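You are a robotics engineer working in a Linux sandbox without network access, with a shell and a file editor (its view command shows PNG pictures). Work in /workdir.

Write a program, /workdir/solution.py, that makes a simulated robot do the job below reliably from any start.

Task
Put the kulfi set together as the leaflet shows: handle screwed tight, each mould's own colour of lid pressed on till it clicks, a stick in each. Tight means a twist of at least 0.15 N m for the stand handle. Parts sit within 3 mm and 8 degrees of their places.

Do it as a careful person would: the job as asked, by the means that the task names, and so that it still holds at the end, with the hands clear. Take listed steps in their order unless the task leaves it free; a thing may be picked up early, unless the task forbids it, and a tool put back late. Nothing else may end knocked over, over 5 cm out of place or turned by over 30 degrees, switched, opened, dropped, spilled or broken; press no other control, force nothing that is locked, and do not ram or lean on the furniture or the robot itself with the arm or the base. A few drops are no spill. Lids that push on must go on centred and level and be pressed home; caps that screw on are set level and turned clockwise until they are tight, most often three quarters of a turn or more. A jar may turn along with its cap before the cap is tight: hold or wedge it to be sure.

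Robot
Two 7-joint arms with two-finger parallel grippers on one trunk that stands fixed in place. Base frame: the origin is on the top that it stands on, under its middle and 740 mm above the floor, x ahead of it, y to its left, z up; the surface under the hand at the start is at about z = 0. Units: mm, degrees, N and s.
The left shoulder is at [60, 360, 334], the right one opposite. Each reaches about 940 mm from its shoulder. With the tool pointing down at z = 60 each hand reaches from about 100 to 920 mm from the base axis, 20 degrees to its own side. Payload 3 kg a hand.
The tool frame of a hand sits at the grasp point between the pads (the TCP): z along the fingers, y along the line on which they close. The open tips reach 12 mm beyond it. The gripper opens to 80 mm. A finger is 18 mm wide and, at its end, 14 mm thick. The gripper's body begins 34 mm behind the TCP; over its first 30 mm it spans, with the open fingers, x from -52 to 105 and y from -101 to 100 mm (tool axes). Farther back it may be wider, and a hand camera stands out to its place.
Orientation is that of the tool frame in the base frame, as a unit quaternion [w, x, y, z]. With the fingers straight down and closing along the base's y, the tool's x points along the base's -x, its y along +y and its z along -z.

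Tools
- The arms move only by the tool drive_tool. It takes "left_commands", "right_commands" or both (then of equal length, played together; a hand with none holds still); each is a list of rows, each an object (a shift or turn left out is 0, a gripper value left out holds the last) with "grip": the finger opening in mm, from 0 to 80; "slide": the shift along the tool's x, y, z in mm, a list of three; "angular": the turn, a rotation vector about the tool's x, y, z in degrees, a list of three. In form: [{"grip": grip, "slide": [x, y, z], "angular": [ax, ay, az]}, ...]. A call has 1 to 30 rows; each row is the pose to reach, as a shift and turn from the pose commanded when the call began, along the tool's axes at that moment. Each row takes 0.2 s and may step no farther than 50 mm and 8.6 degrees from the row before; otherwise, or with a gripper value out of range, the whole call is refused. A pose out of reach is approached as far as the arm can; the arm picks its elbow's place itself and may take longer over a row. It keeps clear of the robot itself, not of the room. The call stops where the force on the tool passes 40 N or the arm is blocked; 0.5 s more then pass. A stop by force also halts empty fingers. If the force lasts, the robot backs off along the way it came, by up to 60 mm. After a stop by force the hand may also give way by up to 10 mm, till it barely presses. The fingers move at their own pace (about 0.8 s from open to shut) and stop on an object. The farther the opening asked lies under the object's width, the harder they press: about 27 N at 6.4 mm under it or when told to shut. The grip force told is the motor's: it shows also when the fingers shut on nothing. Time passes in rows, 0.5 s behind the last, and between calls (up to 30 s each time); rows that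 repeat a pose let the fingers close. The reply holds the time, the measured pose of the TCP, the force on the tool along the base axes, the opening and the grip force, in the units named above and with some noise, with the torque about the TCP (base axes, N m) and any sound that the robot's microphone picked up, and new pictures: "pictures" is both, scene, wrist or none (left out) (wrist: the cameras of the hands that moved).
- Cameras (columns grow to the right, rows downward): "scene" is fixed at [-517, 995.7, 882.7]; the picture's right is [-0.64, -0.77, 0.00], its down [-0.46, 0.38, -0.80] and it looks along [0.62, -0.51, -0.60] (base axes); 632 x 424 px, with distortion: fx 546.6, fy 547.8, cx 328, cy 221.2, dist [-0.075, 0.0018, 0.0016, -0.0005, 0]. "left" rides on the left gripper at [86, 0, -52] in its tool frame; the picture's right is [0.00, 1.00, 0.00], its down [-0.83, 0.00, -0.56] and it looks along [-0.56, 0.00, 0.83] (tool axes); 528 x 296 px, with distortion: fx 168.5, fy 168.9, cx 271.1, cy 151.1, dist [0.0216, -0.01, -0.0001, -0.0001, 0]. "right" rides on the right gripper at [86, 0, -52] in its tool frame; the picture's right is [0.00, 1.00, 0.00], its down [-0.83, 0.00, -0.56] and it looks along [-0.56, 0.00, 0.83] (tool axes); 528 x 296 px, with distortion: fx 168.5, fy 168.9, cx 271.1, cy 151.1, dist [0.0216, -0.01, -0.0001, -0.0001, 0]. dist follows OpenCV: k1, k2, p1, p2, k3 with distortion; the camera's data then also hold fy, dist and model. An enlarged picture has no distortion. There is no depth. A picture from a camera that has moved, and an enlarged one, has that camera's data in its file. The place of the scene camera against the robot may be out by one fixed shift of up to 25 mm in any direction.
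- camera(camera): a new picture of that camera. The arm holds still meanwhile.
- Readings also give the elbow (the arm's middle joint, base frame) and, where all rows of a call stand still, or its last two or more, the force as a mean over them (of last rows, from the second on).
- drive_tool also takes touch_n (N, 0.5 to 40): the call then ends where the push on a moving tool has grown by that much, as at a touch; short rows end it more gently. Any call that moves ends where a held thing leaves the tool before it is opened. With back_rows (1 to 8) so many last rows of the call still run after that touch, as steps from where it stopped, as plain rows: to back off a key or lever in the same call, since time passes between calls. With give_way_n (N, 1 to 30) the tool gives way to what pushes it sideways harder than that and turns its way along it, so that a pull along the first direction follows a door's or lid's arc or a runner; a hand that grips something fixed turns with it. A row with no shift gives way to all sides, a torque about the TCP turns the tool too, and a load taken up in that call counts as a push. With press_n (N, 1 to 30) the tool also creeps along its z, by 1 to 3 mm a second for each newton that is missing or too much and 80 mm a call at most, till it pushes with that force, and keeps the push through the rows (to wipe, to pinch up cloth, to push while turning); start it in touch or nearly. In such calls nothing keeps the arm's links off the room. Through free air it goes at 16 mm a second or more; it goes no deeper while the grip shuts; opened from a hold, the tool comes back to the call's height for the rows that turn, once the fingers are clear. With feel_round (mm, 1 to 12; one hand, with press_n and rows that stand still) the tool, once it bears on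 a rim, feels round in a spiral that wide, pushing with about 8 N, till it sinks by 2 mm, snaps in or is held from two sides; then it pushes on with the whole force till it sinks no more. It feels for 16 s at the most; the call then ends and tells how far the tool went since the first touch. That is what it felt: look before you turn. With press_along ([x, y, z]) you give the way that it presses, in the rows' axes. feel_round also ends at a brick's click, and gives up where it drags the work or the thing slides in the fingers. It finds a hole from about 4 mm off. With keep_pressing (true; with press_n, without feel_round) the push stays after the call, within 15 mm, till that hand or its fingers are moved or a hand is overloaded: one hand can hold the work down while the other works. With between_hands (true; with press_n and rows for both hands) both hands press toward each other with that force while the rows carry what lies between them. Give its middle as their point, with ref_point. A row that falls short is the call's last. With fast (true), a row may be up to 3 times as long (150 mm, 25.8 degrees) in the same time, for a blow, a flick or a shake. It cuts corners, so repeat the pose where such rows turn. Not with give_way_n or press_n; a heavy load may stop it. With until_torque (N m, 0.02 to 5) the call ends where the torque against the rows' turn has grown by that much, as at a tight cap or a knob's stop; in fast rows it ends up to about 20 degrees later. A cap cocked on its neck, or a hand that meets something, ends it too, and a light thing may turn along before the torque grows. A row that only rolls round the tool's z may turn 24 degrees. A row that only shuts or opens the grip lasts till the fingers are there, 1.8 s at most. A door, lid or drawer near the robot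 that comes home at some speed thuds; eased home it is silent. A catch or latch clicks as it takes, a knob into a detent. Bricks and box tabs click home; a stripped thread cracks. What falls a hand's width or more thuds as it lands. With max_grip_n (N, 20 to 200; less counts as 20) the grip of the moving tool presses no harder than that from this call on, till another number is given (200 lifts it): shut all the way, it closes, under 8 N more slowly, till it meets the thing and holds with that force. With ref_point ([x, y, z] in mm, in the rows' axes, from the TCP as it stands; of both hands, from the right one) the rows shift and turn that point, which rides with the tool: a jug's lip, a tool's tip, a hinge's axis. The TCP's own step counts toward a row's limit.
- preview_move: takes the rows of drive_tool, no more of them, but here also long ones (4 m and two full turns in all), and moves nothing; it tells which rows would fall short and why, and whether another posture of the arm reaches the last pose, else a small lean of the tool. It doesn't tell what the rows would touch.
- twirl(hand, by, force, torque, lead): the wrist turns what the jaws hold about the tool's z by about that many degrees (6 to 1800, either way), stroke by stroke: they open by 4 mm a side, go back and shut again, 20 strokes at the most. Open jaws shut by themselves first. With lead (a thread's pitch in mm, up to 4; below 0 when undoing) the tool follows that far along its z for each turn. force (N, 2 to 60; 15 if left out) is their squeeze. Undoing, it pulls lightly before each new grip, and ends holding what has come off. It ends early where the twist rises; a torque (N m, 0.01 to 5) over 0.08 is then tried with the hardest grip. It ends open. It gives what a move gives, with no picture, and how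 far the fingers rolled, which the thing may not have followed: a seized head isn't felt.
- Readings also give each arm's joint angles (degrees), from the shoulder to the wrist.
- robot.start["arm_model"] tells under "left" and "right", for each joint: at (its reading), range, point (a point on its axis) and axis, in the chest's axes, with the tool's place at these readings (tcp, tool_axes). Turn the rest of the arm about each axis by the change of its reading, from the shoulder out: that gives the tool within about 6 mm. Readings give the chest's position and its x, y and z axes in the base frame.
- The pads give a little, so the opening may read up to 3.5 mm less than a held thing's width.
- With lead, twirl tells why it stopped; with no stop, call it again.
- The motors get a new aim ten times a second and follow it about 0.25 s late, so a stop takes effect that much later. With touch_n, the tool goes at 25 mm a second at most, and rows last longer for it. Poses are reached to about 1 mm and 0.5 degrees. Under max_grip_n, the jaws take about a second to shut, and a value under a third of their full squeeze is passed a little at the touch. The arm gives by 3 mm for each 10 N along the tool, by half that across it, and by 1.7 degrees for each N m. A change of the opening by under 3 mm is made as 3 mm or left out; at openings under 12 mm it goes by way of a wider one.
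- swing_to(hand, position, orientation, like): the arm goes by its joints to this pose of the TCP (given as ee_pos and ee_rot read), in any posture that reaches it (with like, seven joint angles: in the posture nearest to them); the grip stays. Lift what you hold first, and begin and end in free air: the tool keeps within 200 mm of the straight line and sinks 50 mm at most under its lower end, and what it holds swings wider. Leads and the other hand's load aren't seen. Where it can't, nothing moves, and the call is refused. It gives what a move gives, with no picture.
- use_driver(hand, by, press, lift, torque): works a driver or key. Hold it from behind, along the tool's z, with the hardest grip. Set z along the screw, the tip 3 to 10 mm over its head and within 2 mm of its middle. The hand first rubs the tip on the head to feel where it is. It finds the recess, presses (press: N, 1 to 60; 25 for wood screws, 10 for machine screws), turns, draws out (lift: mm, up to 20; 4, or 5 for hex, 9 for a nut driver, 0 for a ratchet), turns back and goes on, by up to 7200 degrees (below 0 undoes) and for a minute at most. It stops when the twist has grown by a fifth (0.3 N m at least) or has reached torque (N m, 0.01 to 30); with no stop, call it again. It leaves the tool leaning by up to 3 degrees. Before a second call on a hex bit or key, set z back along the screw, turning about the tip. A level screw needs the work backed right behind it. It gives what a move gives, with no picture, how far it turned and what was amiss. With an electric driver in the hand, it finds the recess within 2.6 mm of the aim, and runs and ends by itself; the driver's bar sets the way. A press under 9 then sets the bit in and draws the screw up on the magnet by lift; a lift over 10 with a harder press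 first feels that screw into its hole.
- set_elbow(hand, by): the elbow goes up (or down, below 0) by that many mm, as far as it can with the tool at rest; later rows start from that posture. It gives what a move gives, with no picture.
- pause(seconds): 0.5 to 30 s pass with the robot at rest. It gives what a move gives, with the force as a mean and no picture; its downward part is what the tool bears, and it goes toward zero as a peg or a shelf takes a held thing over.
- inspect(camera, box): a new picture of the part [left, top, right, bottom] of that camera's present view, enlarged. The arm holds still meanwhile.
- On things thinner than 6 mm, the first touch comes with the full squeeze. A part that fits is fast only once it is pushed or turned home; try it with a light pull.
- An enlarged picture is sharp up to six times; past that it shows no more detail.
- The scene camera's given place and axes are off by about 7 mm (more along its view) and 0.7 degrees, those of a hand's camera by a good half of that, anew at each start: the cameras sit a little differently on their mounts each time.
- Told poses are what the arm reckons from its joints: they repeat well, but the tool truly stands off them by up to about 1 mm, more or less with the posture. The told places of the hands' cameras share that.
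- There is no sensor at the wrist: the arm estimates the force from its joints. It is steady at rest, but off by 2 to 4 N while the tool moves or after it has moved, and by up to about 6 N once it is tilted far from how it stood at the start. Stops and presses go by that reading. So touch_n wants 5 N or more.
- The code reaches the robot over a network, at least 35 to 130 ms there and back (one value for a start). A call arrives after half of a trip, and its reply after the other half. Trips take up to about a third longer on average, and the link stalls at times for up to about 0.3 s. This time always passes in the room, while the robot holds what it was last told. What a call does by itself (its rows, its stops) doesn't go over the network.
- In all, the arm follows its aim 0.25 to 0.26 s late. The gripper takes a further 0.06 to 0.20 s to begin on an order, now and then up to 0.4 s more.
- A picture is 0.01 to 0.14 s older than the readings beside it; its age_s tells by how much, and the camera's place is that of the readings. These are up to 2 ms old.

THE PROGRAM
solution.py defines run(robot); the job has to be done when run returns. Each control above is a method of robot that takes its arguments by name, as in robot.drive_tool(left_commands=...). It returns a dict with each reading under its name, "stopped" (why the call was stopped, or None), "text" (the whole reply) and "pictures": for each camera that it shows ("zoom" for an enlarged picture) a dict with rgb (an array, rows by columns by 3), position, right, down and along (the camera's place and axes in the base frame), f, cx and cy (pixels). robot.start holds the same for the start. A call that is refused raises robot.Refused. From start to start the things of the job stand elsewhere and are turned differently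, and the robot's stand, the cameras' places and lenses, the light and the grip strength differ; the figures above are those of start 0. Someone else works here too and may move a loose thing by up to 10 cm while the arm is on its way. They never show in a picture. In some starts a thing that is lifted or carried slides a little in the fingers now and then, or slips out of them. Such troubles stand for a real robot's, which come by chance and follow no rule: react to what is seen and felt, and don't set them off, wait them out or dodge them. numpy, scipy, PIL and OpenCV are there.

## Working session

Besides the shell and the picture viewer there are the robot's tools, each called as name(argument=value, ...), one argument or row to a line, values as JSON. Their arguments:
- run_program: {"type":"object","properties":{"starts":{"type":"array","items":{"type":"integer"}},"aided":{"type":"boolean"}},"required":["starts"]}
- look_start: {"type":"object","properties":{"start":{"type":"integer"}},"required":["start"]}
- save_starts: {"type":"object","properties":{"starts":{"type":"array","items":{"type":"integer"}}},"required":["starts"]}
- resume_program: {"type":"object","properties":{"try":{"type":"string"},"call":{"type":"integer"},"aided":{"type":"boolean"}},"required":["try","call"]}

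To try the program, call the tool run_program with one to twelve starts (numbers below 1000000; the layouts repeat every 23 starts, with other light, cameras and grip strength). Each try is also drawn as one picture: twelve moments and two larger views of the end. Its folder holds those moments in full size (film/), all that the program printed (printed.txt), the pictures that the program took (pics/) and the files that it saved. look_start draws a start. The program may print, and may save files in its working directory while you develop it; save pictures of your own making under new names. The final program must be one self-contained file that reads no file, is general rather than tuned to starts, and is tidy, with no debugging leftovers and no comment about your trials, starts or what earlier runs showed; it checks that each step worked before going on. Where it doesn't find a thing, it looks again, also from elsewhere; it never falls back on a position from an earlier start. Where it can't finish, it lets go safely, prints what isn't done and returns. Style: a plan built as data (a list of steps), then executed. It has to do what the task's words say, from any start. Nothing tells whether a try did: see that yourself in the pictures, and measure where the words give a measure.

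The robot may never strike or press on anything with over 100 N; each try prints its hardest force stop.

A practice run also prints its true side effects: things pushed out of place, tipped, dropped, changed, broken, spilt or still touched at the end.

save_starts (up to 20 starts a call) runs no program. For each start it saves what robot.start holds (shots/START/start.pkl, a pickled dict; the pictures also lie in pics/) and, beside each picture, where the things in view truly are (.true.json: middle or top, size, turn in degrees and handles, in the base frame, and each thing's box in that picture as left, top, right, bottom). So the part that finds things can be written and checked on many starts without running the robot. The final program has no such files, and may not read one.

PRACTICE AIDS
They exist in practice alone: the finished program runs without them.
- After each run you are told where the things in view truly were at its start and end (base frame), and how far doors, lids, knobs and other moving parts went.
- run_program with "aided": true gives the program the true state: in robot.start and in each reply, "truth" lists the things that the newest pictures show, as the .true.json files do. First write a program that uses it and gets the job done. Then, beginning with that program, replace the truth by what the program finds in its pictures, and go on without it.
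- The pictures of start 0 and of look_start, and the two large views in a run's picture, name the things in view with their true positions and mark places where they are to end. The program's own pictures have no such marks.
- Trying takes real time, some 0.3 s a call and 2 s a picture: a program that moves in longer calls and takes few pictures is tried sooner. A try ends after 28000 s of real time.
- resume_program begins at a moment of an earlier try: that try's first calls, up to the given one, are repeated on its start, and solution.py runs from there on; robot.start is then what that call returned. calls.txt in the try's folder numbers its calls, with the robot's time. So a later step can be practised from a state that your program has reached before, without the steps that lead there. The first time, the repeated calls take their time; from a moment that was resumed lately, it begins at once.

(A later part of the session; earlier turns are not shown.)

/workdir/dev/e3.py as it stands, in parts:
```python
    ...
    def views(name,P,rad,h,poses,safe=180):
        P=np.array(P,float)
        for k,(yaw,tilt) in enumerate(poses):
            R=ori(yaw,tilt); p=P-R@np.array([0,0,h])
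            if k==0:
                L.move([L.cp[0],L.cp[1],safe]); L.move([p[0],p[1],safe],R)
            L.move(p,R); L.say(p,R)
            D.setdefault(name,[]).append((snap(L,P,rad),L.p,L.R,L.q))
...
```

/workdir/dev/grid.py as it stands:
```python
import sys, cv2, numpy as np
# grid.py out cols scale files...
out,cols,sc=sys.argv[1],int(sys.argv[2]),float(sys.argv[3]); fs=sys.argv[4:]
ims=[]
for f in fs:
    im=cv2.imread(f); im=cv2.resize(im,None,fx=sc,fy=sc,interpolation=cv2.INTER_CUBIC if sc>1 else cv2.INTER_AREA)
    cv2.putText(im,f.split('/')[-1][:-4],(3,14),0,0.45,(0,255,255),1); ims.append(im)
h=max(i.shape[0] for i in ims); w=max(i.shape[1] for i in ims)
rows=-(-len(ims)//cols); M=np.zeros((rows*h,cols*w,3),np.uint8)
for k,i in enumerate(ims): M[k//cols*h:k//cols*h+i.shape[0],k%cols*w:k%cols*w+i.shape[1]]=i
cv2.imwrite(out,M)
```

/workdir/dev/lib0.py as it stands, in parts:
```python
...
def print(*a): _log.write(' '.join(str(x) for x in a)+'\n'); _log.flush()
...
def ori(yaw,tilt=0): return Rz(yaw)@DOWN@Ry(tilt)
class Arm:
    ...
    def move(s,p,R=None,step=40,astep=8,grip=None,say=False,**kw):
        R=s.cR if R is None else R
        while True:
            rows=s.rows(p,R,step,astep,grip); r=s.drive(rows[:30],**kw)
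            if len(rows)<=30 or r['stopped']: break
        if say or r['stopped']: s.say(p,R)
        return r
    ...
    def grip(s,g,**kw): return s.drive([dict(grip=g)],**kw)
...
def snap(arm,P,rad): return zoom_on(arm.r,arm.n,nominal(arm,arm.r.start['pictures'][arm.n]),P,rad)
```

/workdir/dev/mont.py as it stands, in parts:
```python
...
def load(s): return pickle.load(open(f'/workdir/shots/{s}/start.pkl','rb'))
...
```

View /workdir/v/a.png

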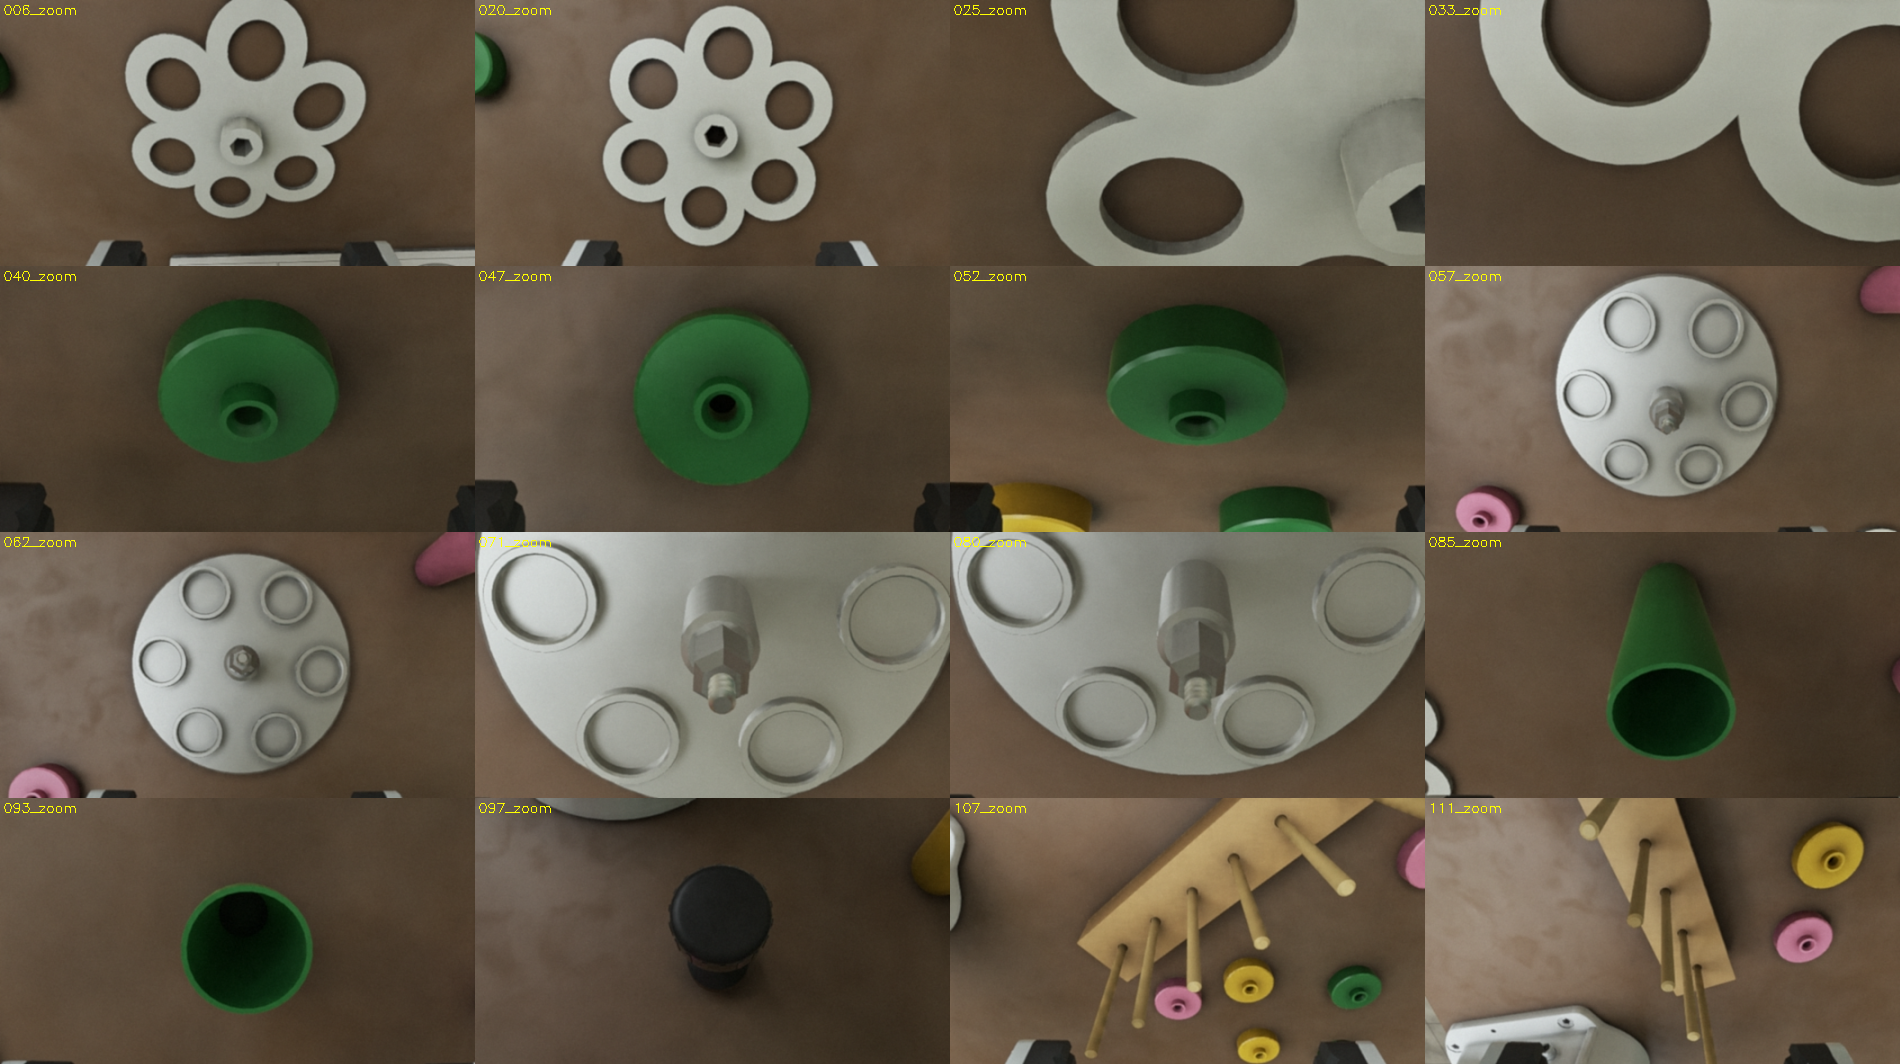

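```bash
cd /workdir; cat > dev/vis0.py <<'E'
import numpy as np, cv2, pickle
from scipy.spatial.transform import Rotation as Rot
from scipy.optimize import least_squares
from scipy.ndimage import map_coordinates, gaussian_filter, gaussian_filter1d
np.set_printoptions(precision=2,suppress=True,linewidth=200)
def rv(v): return Rot.from_rotvec(v,degrees=True).as_matrix()
def cam(pic,m):
    C=np.stack([pic['right'],pic['down'],pic['along']],1)
    return pic['position']+C@m[:3], C@rv(m[3:])
def proj(pic,m,P):
    o,C=cam(pic,m); v=(P-o)@C
    return np.stack([pic['f']*v[:,0]/v[:,2]+pic['cx'],pic['f']*v[:,1]/v[:,2]+pic['cy']],1)
def circle(c,r,n=48):
    a=np.arange(n)*2*np.pi/n; d=np.stack([np.cos(a),np.sin(a),0*a],1)
    return np.array(c)+r*d, d
def search(img,uv,nr,reach,pol):
    s=np.arange(-reach,reach+.01,.5); Q=uv[:,None]+nr[:,None]*s[None,:,None]
    H,W=img.shape[:2]; ok=((Q[...,0]>1)&(Q[...,0]<W-2)&(Q[...,1]>1)&(Q[...,1]<H-2)).all(1)
    prof=np.stack([map_coordinates(img[...,k],[Q[...,1],Q[...,0]],order=1,mode='nearest') for k in range(img.shape[2])],-1)
    g=gaussian_filter1d(prof,1.5,axis=1,order=1)*2
    g=np.linalg.norm(g,axis=2) if pol==0 else -pol*g[...,0]
    k=g[:,1:-1].argmax(1)+1; i=np.arange(len(k)); a,b,c=g[i,k-1],g[i,k],g[i,k+1]
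    ok&=(b>=a)&(b>=c)&(b>0)
    return s[k]+.25*(a-c)/np.minimum(a-2*b+c,-1e-6), b, ok
def bundle(pics,model,x0,m0,freem,chan,pol=0,reaches=(12,8,5,4,3),thr=1.5,draw=None,prior=None):
    x=np.array(x0,float); m=np.array(m0,float); n=len(x)
    imgs=[chan(p['rgb']) for p in pics]
    for reach in reaches:
        obs=[]
        for p,img in zip(pics,imgs):
            P,T,N,v=model(x,cam(p,m)[0]); uv=proj(p,m,P); t=proj(p,m,P+.01*T)-uv; nr=np.stack([t[:,1],-t[:,0]],1); nr/=np.linalg.norm(nr,axis=1,keepdims=True)+1e-12
            nr*=np.sign(((proj(p,m,P+.01*N)-uv)*nr).sum(1))[:,None]
            s,b,ok=search(img,uv,nr,reach,pol); ok&=v&(b>thr)
            obs.append((ok,uv+nr*s[:,None],nr,v))
        def res(y,split=False):
            mm=y[n:] if freem else m; R=[]
            for p,(ok,q,nr,v) in zip(pics,obs):
                R.append((((proj(p,mm,model(y[:n],cam(p,mm)[0])[0])-q)*nr).sum(1))[ok])
            if split: return R
            if prior: R.append(prior(y[:n]))
            return np.concatenate(R)
        y=least_squares(res,np.r_[x,m] if freem else x,loss='cauchy',f_scale=reach/5).x; x=y[:n]; m=y[n:] if freem else m
    print('med px',np.array([np.median(abs(r)) for r in res(y,True) if len(r)]),[len(r) for r in res(y,True)])
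    if draw:
        ims=[]
        for p,(ok,q,nr,v) in zip(pics,obs):
            im=cv2.resize(p['rgb'][...,::-1],None,fx=1.5,fy=1.5,interpolation=cv2.INTER_CUBIC); uv=proj(p,m,model(x,cam(p,m)[0])[0])
            for u,o in zip(uv[v],ok[v]): cv2.circle(im,(int(round(u[0]*1.5+.25)),int(round(u[1]*1.5+.25))),1,(0,255,255) if o else (0,0,255),-1)
            ims.append(im)
        ims=(ims+[ims[0]*0]*4)[:4]; cv2.imwrite(draw,np.vstack([np.hstack(ims[:2]),np.hstack(ims[2:])]))
    return x,m
lum=lambda rgb: gaussian_filter(rgb.astype(float).mean(2),.7)[...,None]
col=lambda rgb: gaussian_filter(rgb.astype(float),(1,1,0))
def tang(d): return np.stack([-d[:,1],d[:,0],0*d[:,0]],1)
def cat(L): return [np.concatenate([l[k] for l in L]) for k in range(4)]
E
cat > dev/g1.py <<'E'
from vis0 import *
D=pickle.load(open('/workdir/runs/008_start19/views.pkl','rb'))
def holder(x,eye):
    cx,cy,yaw,z,R,ri,ro=x; L=[]; cs=[np.array([cx+R*np.cos(np.radians(yaw+60*k)),cy+R*np.sin(np.radians(yaw+60*k)),z]) for k in range(6)]
    for k,c in enumerate(cs):
        P,d=circle(c,ri,24); L.append((P,tang(d),-d,(((eye-P)*-d).sum(1)<0)))
        P,d=circle(c,ro,36); v=((eye-P)*d).sum(1)<0
        v&=(d@(c-[cx,cy,z]))/R>-.1
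        L.append((P,tang(d),d,v))
    return cat(L)
pics=[v[0] for v in D['holder']]
for yaw in (-69,):
    x,m=bundle(pics,holder,[456,126,yaw,4,56,17,30],np.zeros(6),True,lum,1,reaches=(16,12,8,5,4,3),draw='/workdir/v/a.png'); print(x,m)
for i in range(7):
    print(bundle(pics[i:i+1],lambda y,e:holder(np.r_[y,x[4:]],e),x[:4],m,False,lum,1,reaches=(4,3))[0])
E
cd dev; python3 g1.py
```

```text
med px [0.19 0.21 0.15 0.12 0.27 0.07 0.13] [148, 148, 148, 148, 168, 166, 172]
[455.15 125.33 -68.24   4.92  64.34  19.73  34.63] [ -2.86   2.12 -29.86  -0.03   0.08  -0.57]
med px [0.06] [148]
[455.12 125.54 -68.24   4.9 ]
med px [0.04] [148]
[454.94 125.23 -68.21   4.94]
med px [0.06] [148]
[455.22 125.2  -68.23   5.  ]
med px [0.05] [148]
[455.26 125.21 -68.19   5.09]
med px [0.05] [168]
[455.1  125.61 -68.25   4.8 ]
med px [0.05] [166]
[455.21 125.3  -68.27   4.92]
med px [0.06] [171]
[455.24 125.25 -68.28   4.78]
```

View /workdir/v/a.png

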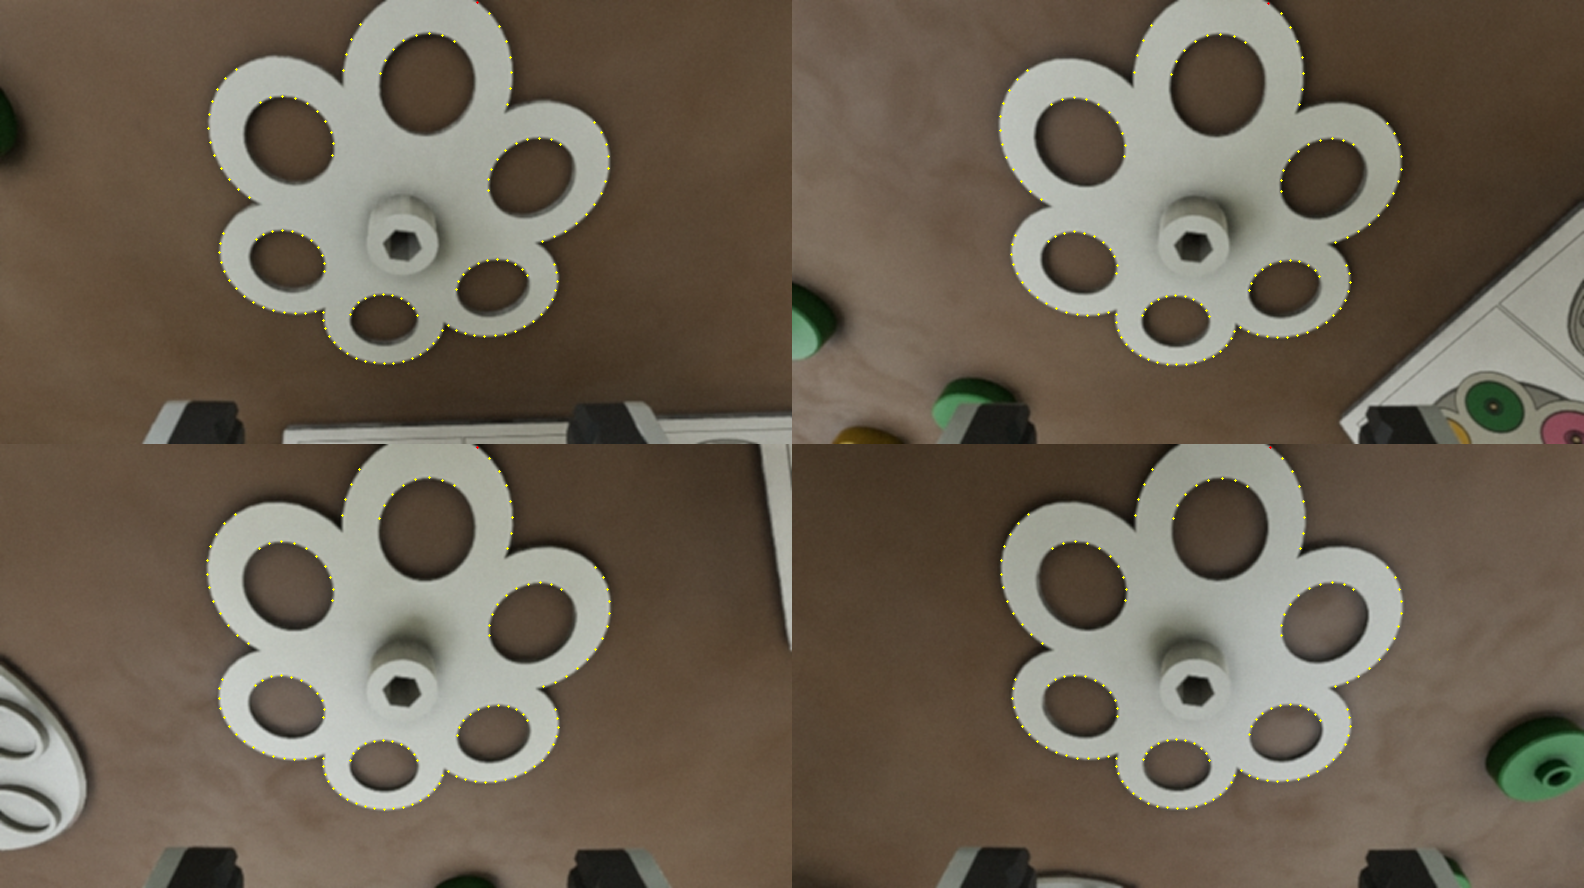

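```bash
cd /workdir; cat > dev/g2.py <<'E'
from vis0 import *
exec(open('g1.py').read().split('pics=[')[0])
pics=[v[0] for v in D['holder']]
x,m=bundle(pics,lambda y,e:holder(np.r_[y[:4],56,y[4:]],e),[456,126,-69,4,17,30],np.zeros(6),True,lum,1,reaches=(16,12,8,5,4,3)); print(x,m)
def facing(P,d,eye): return ((eye-P)*d).sum(1)>0
def sides(c,r0,z0,r1,z1,eye,n=10):
    L=[]; e=eye-np.array([c[0],c[1],0]); k=(r1-r0)/(z1-z0); h=np.hypot(e[0],e[1]); q=(r0+k*(e[2]-z0))/h
    for sg in (1,-1):
        a=np.arctan2(e[1],e[0])+sg*np.arccos(np.clip(q,-1,1)); d=np.array([np.cos(a),np.sin(a),0]); t=np.linspace(.15,.85,n)[:,None]
        A=np.array([c[0],c[1],z0])+r0*d; B=np.array([c[0],c[1],z1])+r1*d
        L.append((A+t*(B-A),np.tile(B-A,(n,1))/np.linalg.norm(B-A),np.tile(d,(n,1)),np.full(n,abs(q)<.9)))
    return L
def ring(c,z,r,eye,which,n=48):
    P,d=circle([c[0],c[1],z],r,n); f=facing(P,d,eye)
    return (P,tang(d),d,{'all':f|~f,'near':f,'far':~f}[which])
def lid(x,eye):
    c=x[:2]; r,z1,z0,rb,zb,rh=x[2:]
    return cat([ring(c,z1,r,eye,'far'),ring(c,z0,r,eye,'near'),ring(c,zb,rb,eye,'all'),ring(c,zb,rh,eye,'all')]+sides(c,r,z0,r,z1,eye,4))
print('lid',bundle([v[0] for v in D['lid']],lid,[304,-21,22.5,12.5,0,7,19,5.2],m,False,col,0,reaches=(8,5,4,3),thr=.6,draw='/workdir/v/a.png')[0])
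def mould(x,eye):
    c=x[:2]; r,z,ri,r0=x[2:]
    return cat([ring(c,z,r,eye,'far'),ring(c,z,ri,eye,'all')]+sides(c,r0,0,r,z,eye))
print('mould',bundle([v[0] for v in D['mould']],mould,[385,394,19,85,17.3,13],m,False,col,0,reaches=(5,4,3),thr=.6)[0])
def base(x,eye):
    c=x[:2]; yaw,r,z,ro,zr=x[2:]; L=[ring(c,z,r,eye,'all',72)]
    for k in range(6): L.append(ring(c+56*np.array([np.cos(np.radians(yaw+60*k)),np.sin(np.radians(yaw+60*k))]),zr,ro,eye,'far',24))
    return cat(L)
print('base',bundle([v[0] for v in D['base']],base,[229,209,-78,79,3,17.5,8],m,False,col,0,reaches=(6,4,3,2),thr=.6,draw='/workdir/v/b.png')[0])
def hub(x,eye):
    c=x[:2]; r,z,rh,yaw=x[2:]; L=[ring(c,z,r,eye,'all')]
    for k in range(6):
        a=np.radians(yaw+60*k); d=np.array([[np.cos(a),np.sin(a),0]]*4); t=tang(d); L.append((np.r_[c,z]+rh*d+t*np.array([-2,-.7,.7,2])[:,None],t,d,np.ones(4,bool)))
    return cat(L)
print('hub',bundle([v[0] for v in D['holder']],hub,[455.2,125.3,13,22,6.3,-68+30],m,False,col,0,reaches=(5,4,3),thr=.6)[0])
print('hub',bundle([v[0] for v in D['holder']],hub,[455.2,125.3,13,22,6.3,-68],m,False,col,0,reaches=(5,4,3),thr=.6)[0])
pickle.dump(m,open('m19.pkl','wb'))
# side view measuring: radius/height profile through rectification on the vertical plane through the axis
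def side(pic,m,c,zr,rr,s=8):
    o,C=cam(pic,m); e=o[:2]-c; e/=np.linalg.norm(e); t=np.array([-e[1],e[0]])
    Z,U=np.meshgrid(np.arange(zr[1],zr[0],-1/s),np.arange(-rr,rr,1/s),indexing='ij')
    P=np.stack([c[0]+U*t[0],c[1]+U*t[1],Z],-1).reshape(-1,3); uv=proj(pic,m,P).reshape(*Z.shape,2).astype(np.float32)
    im=cv2.remap(pic['rgb'][...,::-1].copy(),uv[...,0],uv[...,1],cv2.INTER_CUBIC); im=(255*(im/255.)**.7).astype(np.uint8)
    for z in range(0,zr[1],5):
        y=int((zr[1]-z)*s); cv2.line(im,(0,y),(30 if z%10 else 60,y),(0,255,255),1)
        if z%10==0: cv2.putText(im,str(z),(0,y-2),0,.5,(0,255,255),1)
    for u in range(-15,16,5): cv2.line(im,(int((u+rr)*s),0),(int((u+rr)*s),20),(0,255,255),1)
    return im
import json
def jp(n):
    p=json.load(open(f'/workdir/runs/005_start19/pics/{n}_zoom.json')); p={k:np.array(v) if isinstance(v,list) else v for k,v in p.items()}; p['rgb']=cv2.imread(f'/workdir/runs/005_start19/pics/{n}_zoom.png')[...,::-1]; return p
cv2.imwrite('/workdir/v/c.png',np.hstack([side(jp('005'),np.zeros(6),np.array([229,209.]),(-15,105),28),side(jp('009'),np.zeros(6),np.array([201,410.]),(-15,105),28),side(D['post'][4][0],m,np.array([228.3,208.6]),(-15,105),25)]))
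E
cd dev; python3 g2.py; python3 grid.py ../v/d.png 2 0.6 ../v/a.png ../v/b.png
```

```text
med px [0.17 0.22 0.13 0.11 0.3  0.13 0.11] [148, 148, 148, 148, 168, 166, 171]
[455.15 125.37 -68.43   4.97  17.17  30.14] [-2.34 -0.7  -2.4  -0.03 -0.   -0.4 ]
med px [1.19 0.55 0.62 0.27 0.19 0.54] [151, 152, 152, 152, 152, 152]
lid [303.85 -21.67  21.86  13.11   1.1    6.81  20.19   5.09]
med px [0.26 0.29 0.84 0.78] [95, 95, 95, 83]
mould [384.29 393.94  18.95  85.84  17.18  13.49]
med px [0.22 0.23 0.31 0.25 0.24] [158, 158, 155, 158, 156]
base [228.14 208.36 -78.01  77.52   5.86  15.11   9.65]
med px [0.32 0.31 0.19 0.27 0.44 0.26 0.22] [72, 72, 72, 72, 72, 72, 72]
hub [455.17 125.38  14.01  22.76   6.91 -31.  ]
med px [0.24 0.29 0.19 0.21 0.35 0.2  0.15] [72, 72, 72, 72, 72, 72, 72]
hub [455.17 125.37  14.    22.82   6.66 -68.52]
```

View /workdir/v/c.png

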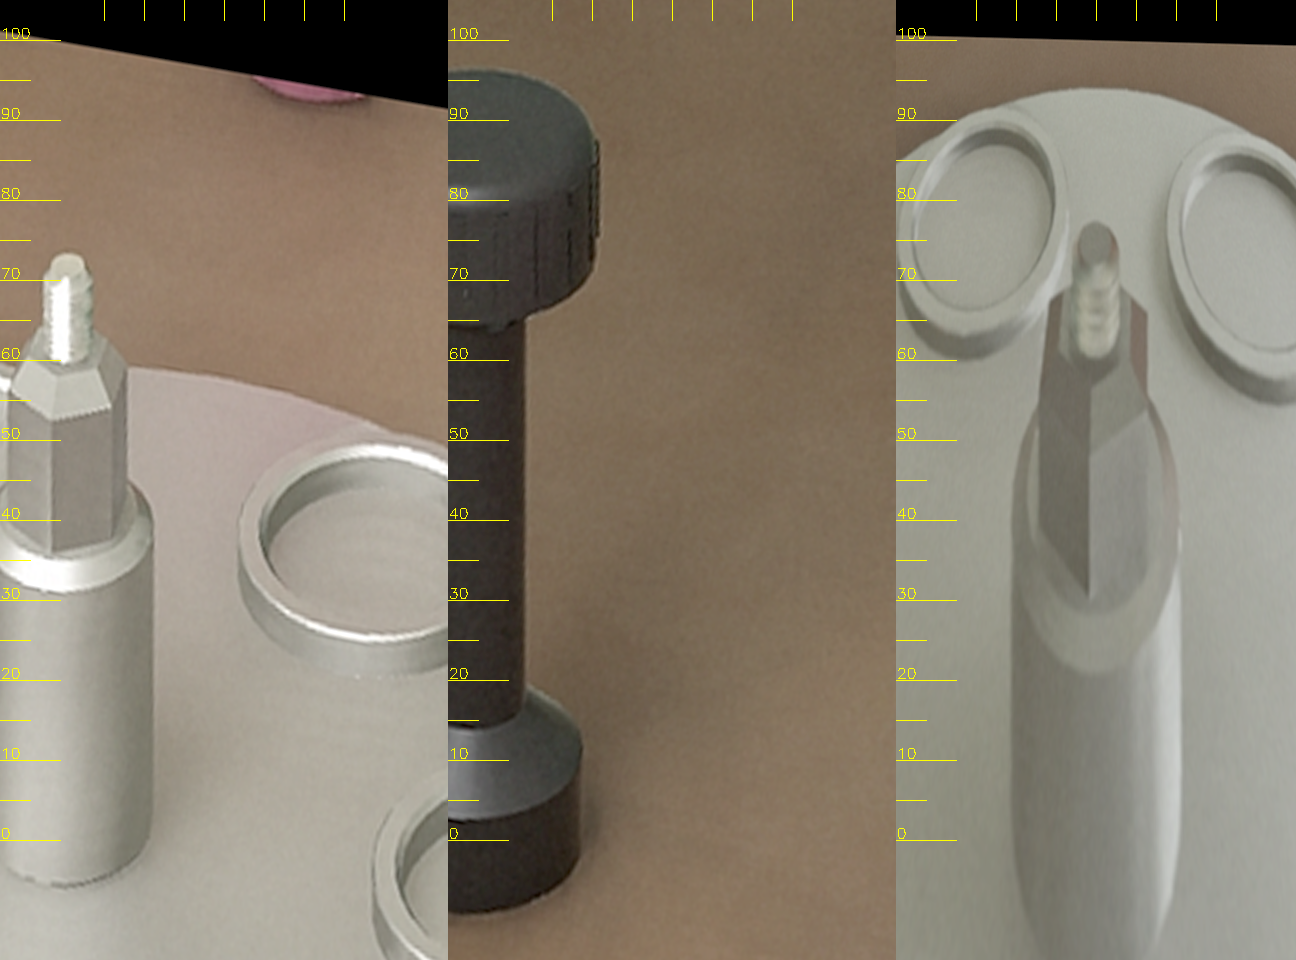

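View /workdir/v/d.png

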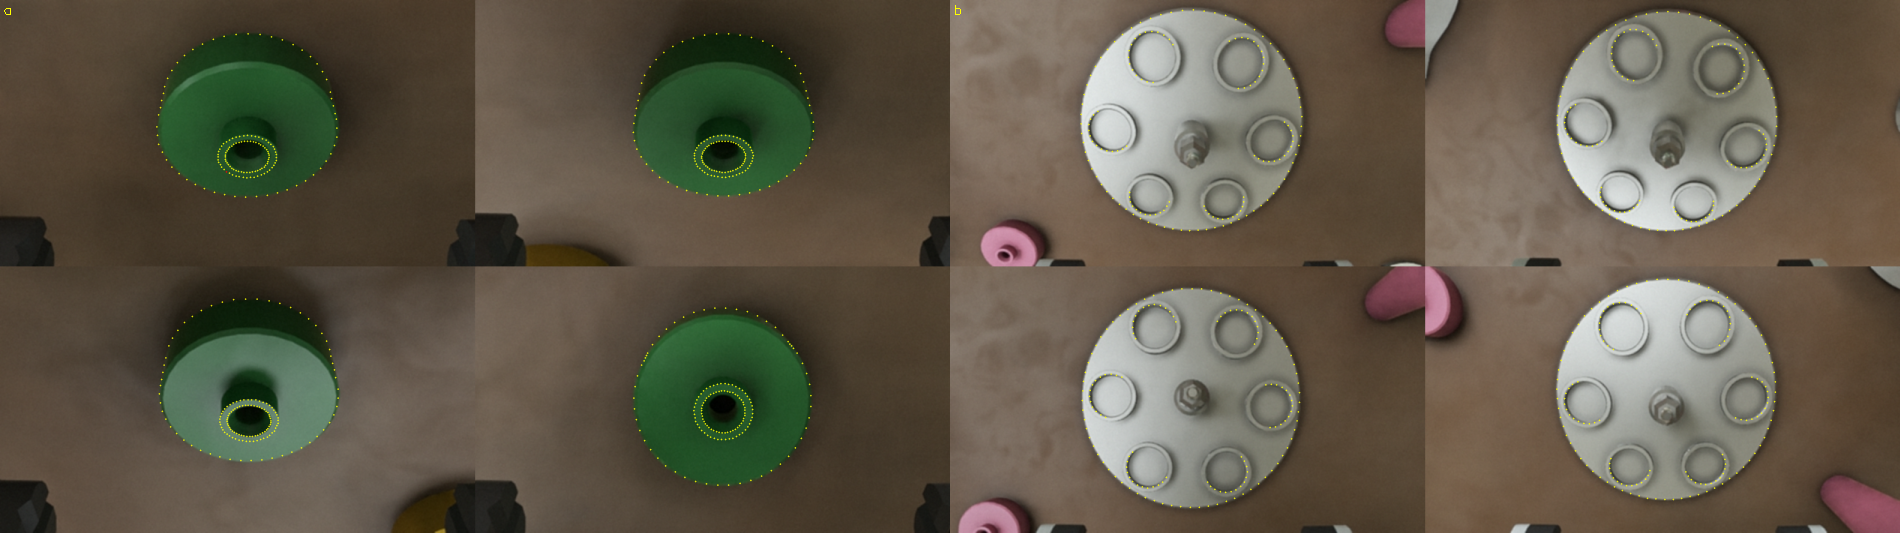

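```bash
cd /workdir; cat > dev/e4.py <<'E'
def run(robot):
    L=Arm(robot,'left'); Rr=Arm(robot,'right')
    Rr.move([500,-300,350],ori(0))
    L.move([420,100,200],ori(0),grip=40)
    R=ori(90,-56); Rr.move([420,-180,170],R,say=True)
    D=[]
    for yaw in (0,90,-90):
        L.move([420,100,200],ori(yaw),say=True)
        D.append((snap(Rr,[420,100,260],90),snap(Rr,[420,100,210],30),L.p,L.R))
    pickle.dump(D,open('views.pkl','wb'))
    L.move([420,100,200],ori(0),grip=0); L.grip(0); snap(L,L.p,25); L.grip(30); snap(L,L.p,25)
E
cat dev/lib0.py dev/e4.py > solution.py
cat > dev/leaf.py <<'E'
import pickle, numpy as np, cv2
ims=[]
for s in range(23):
    p=pickle.load(open(f'/workdir/shots/{s}/start.pkl','rb'))['pictures']['left']
    im=p['rgb'][::-1,::-1,::-1].copy()[:190]; cv2.putText(im,str(s),(5,20),0,.7,(0,255,255),2); ims.append(im)
ims.append(ims[0]*0)
cv2.imwrite('/workdir/v/b.png',np.vstack([np.hstack(ims[k:k+4]) for k in range(0,24,4)]))
E
python3 dev/leaf.py
```

```text
(no output)
```

run_program(
  starts=[19],
  aided=true,
)

```text
start 19: the program ran to its end; ended at 26 s after 17 calls; force stops 0; side effects: none; picture: runs/009_start19/film.png
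truly, at the start (base frame, mm): kulfi stand base middle [229.0, 209.0, 37.0], turned -78.0 degrees; mould holder middle [456.0, 126.0, 11.0], turned -69.0 degrees; kulfi mould middle [275.0, 355.0, 43.0], turned -89.0 degrees; bamboo stick middle [110.0, -31.0, 67.0], turned -69.0 degrees; kulfi mould middle [385.0, 394.0, 43.0], turned -83.0 degrees; bamboo stick middle [123.0, -63.0, 67.0], turned -69.0 degrees; kulfi mould middle [156.0, 515.0, 43.0], turned -114.0 degrees; bamboo stick middle [135.0, -94.0, 67.0], turned -69.0 degrees; kulfi mould middle [429.0, 522.0, 43.0], turned -64.0 degrees; bamboo stick middle [148.0, -126.0, 67.0], turned -69.0 degrees; kulfi mould middle [292.0, 518.0, 43.0], turned -64.0 degrees; bamboo stick middle [160.0, -158.0, 67.0], turned -69.0 degrees; kulfi mould middle [308.0, 603.0, 43.0], turned -97.0 degrees; bamboo stick middle [172.0, -189.0, 67.0], turned -69.0 degrees; stand handle middle [201.0, 410.0, 44.0], turned -118.0 degrees; mould lid middle [194.0, 41.0, 10.0], turned -90.0 degrees
truly, at the end (base frame, mm): kulfi stand base middle [229.0, 209.0, 37.0], turned -78.0 degrees; mould holder middle [456.0, 126.0, 11.0], turned -69.0 degrees; kulfi mould middle [275.0, 355.0, 43.0], turned -89.0 degrees; bamboo stick middle [110.0, -31.0, 67.0], turned -69.0 degrees; kulfi mould middle [385.0, 394.0, 43.0], turned -83.0 degrees; bamboo stick middle [123.0, -63.0, 67.0], turned -69.0 degrees; kulfi mould middle [156.0, 515.0, 43.0], turned -114.0 degrees; bamboo stick middle [135.0, -94.0, 67.0], turned -69.0 degrees; kulfi mould middle [429.0, 522.0, 43.0], turned -64.0 degrees; kulfi mould middle [292.0, 518.0, 43.0], turned -64.0 degrees; kulfi mould middle [308.0, 603.0, 43.0], turned -97.0 degrees; stand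 handle middle [201.0, 410.0, 44.0], turned -118.0 degrees; mould lid middle [194.0, 41.0, 10.0], turned -90.0 degrees; mould lid middle [304.0, -21.0, 10.0], turned -85.0 degrees; mould lid middle [262.0, -112.0, 10.0], turned -90.0 degrees; mould lid middle [262.0, -181.0, 10.0], turned -104.0 degrees
```

```bash
cd /workdir; d=$(dev/last); cat > dev/h1.py <<E
from vis0 import *
D=pickle.load(open('$d/views.pkl','rb'))
def rect(pic,p,R,ax,ur,zr,s,off=0):
    Z,U=np.meshgrid(np.arange(zr[0],zr[1],1/s),np.arange(ur[0],ur[1],1/s),indexing='ij')
    T=np.zeros(Z.shape+(3,)); T[...,ax]=U; T[...,2]=Z; T[...,1-ax]=off
    uv=proj(pic,np.zeros(6),T.reshape(-1,3)@R.T+p).reshape(*Z.shape,2).astype(np.float32)
    im=cv2.remap(pic['rgb'][...,::-1].copy(),uv[...,0],uv[...,1],cv2.INTER_CUBIC); im=(255*(im/255.)**.6).astype(np.uint8); o=im.copy(); g=20 if s<6 else 10
    for z in range(-200,40,g): y=int((z-zr[0])*s); cv2.line(o,(0,y),(2000,y),(0,255,255),1); cv2.putText(im,str(z),(0,y-2),0,.4,(0,0,255),1)
    for u in range(-120,140,g): x=int((u-ur[0])*s); cv2.line(o,(x,0),(x,2000),(0,255,255),1); cv2.putText(im,str(u),(x,10),0,.4,(0,0,255),1)
    return cv2.addWeighted(im,.7,o,.3,0)
a=rect(D[0][0],D[0][2],D[0][3],0,(-80,120),(-150,20),4); b=rect(D[1][0],D[1][2],D[1][3],1,(-125,125),(-150,20),4)
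c=rect(D[2][0],D[2][2],D[2][3],1,(-60,60),(-150,20),4,-52); d=rect(D[1][1],D[1][2],D[1][3],1,(-55,55),(-25,20),8)
d=np.vstack([d,np.zeros((680-d.shape[0],d.shape[1],3),np.uint8)])
m=np.vstack([np.hstack([a,b]),np.hstack([c,d,np.zeros((680,1800-480-880,3),np.uint8)])]); cv2.imwrite('/workdir/v/a.png',m)
E
cd dev; python3 h1.py; cut -c1-200 $d/log.txt; python3 grid.py ../v/c.png 2 1 $(ls $d/pics/*zoom.png | tail -2)
```

```text
t=9.4 right p=[ 419.5 -179.9  170.1] err [-0.5  0.1  0.1] [-0.12 -0.3   0.39] F=[0.4 1.7 0.1] T=[-0.16  0.11  0.06] gap=80.0 gf=0.1 q=[  93.  -38.  -87.  160.   48.   24. -129.] stop=None ["right join
t=10.9 left p=[420.  100.5 199.9] err [ 0.   0.5 -0.1] [0.11 0.11 0.  ] F=[-1.3  0.3  0. ] T=[ 0.   -0.12 -0.02] gap=40.0 gf=0.1 q=[ 42.  -5.  -6. 147.  -1.  39.  36.] stop=None ["left joints allow a 
t=14.6 left p=[419.5  99.9 199.7] err [-0.5 -0.1 -0.3] [-0.24  0.08  0.16] F=[0.3 0.5 0.7] T=[-0.09  0.2  -0.11] gap=40.0 gf=0.1 q=[-15.  -8.  52. 147.  11.  39. 118.] stop=None ["left joints allow a 
t=20.0 left p=[419.9  99.8 200. ] err [-0.1 -0.2  0. ] [-0.    0.16 -0.32] F=[-0.5  0.8  1.3] T=[ 0.   -0.16 -0.19] gap=40.0 gf=0.1 q=[  4.  -6.  32. 147.   5.  39. -58.] stop=None ["left joints allow
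```

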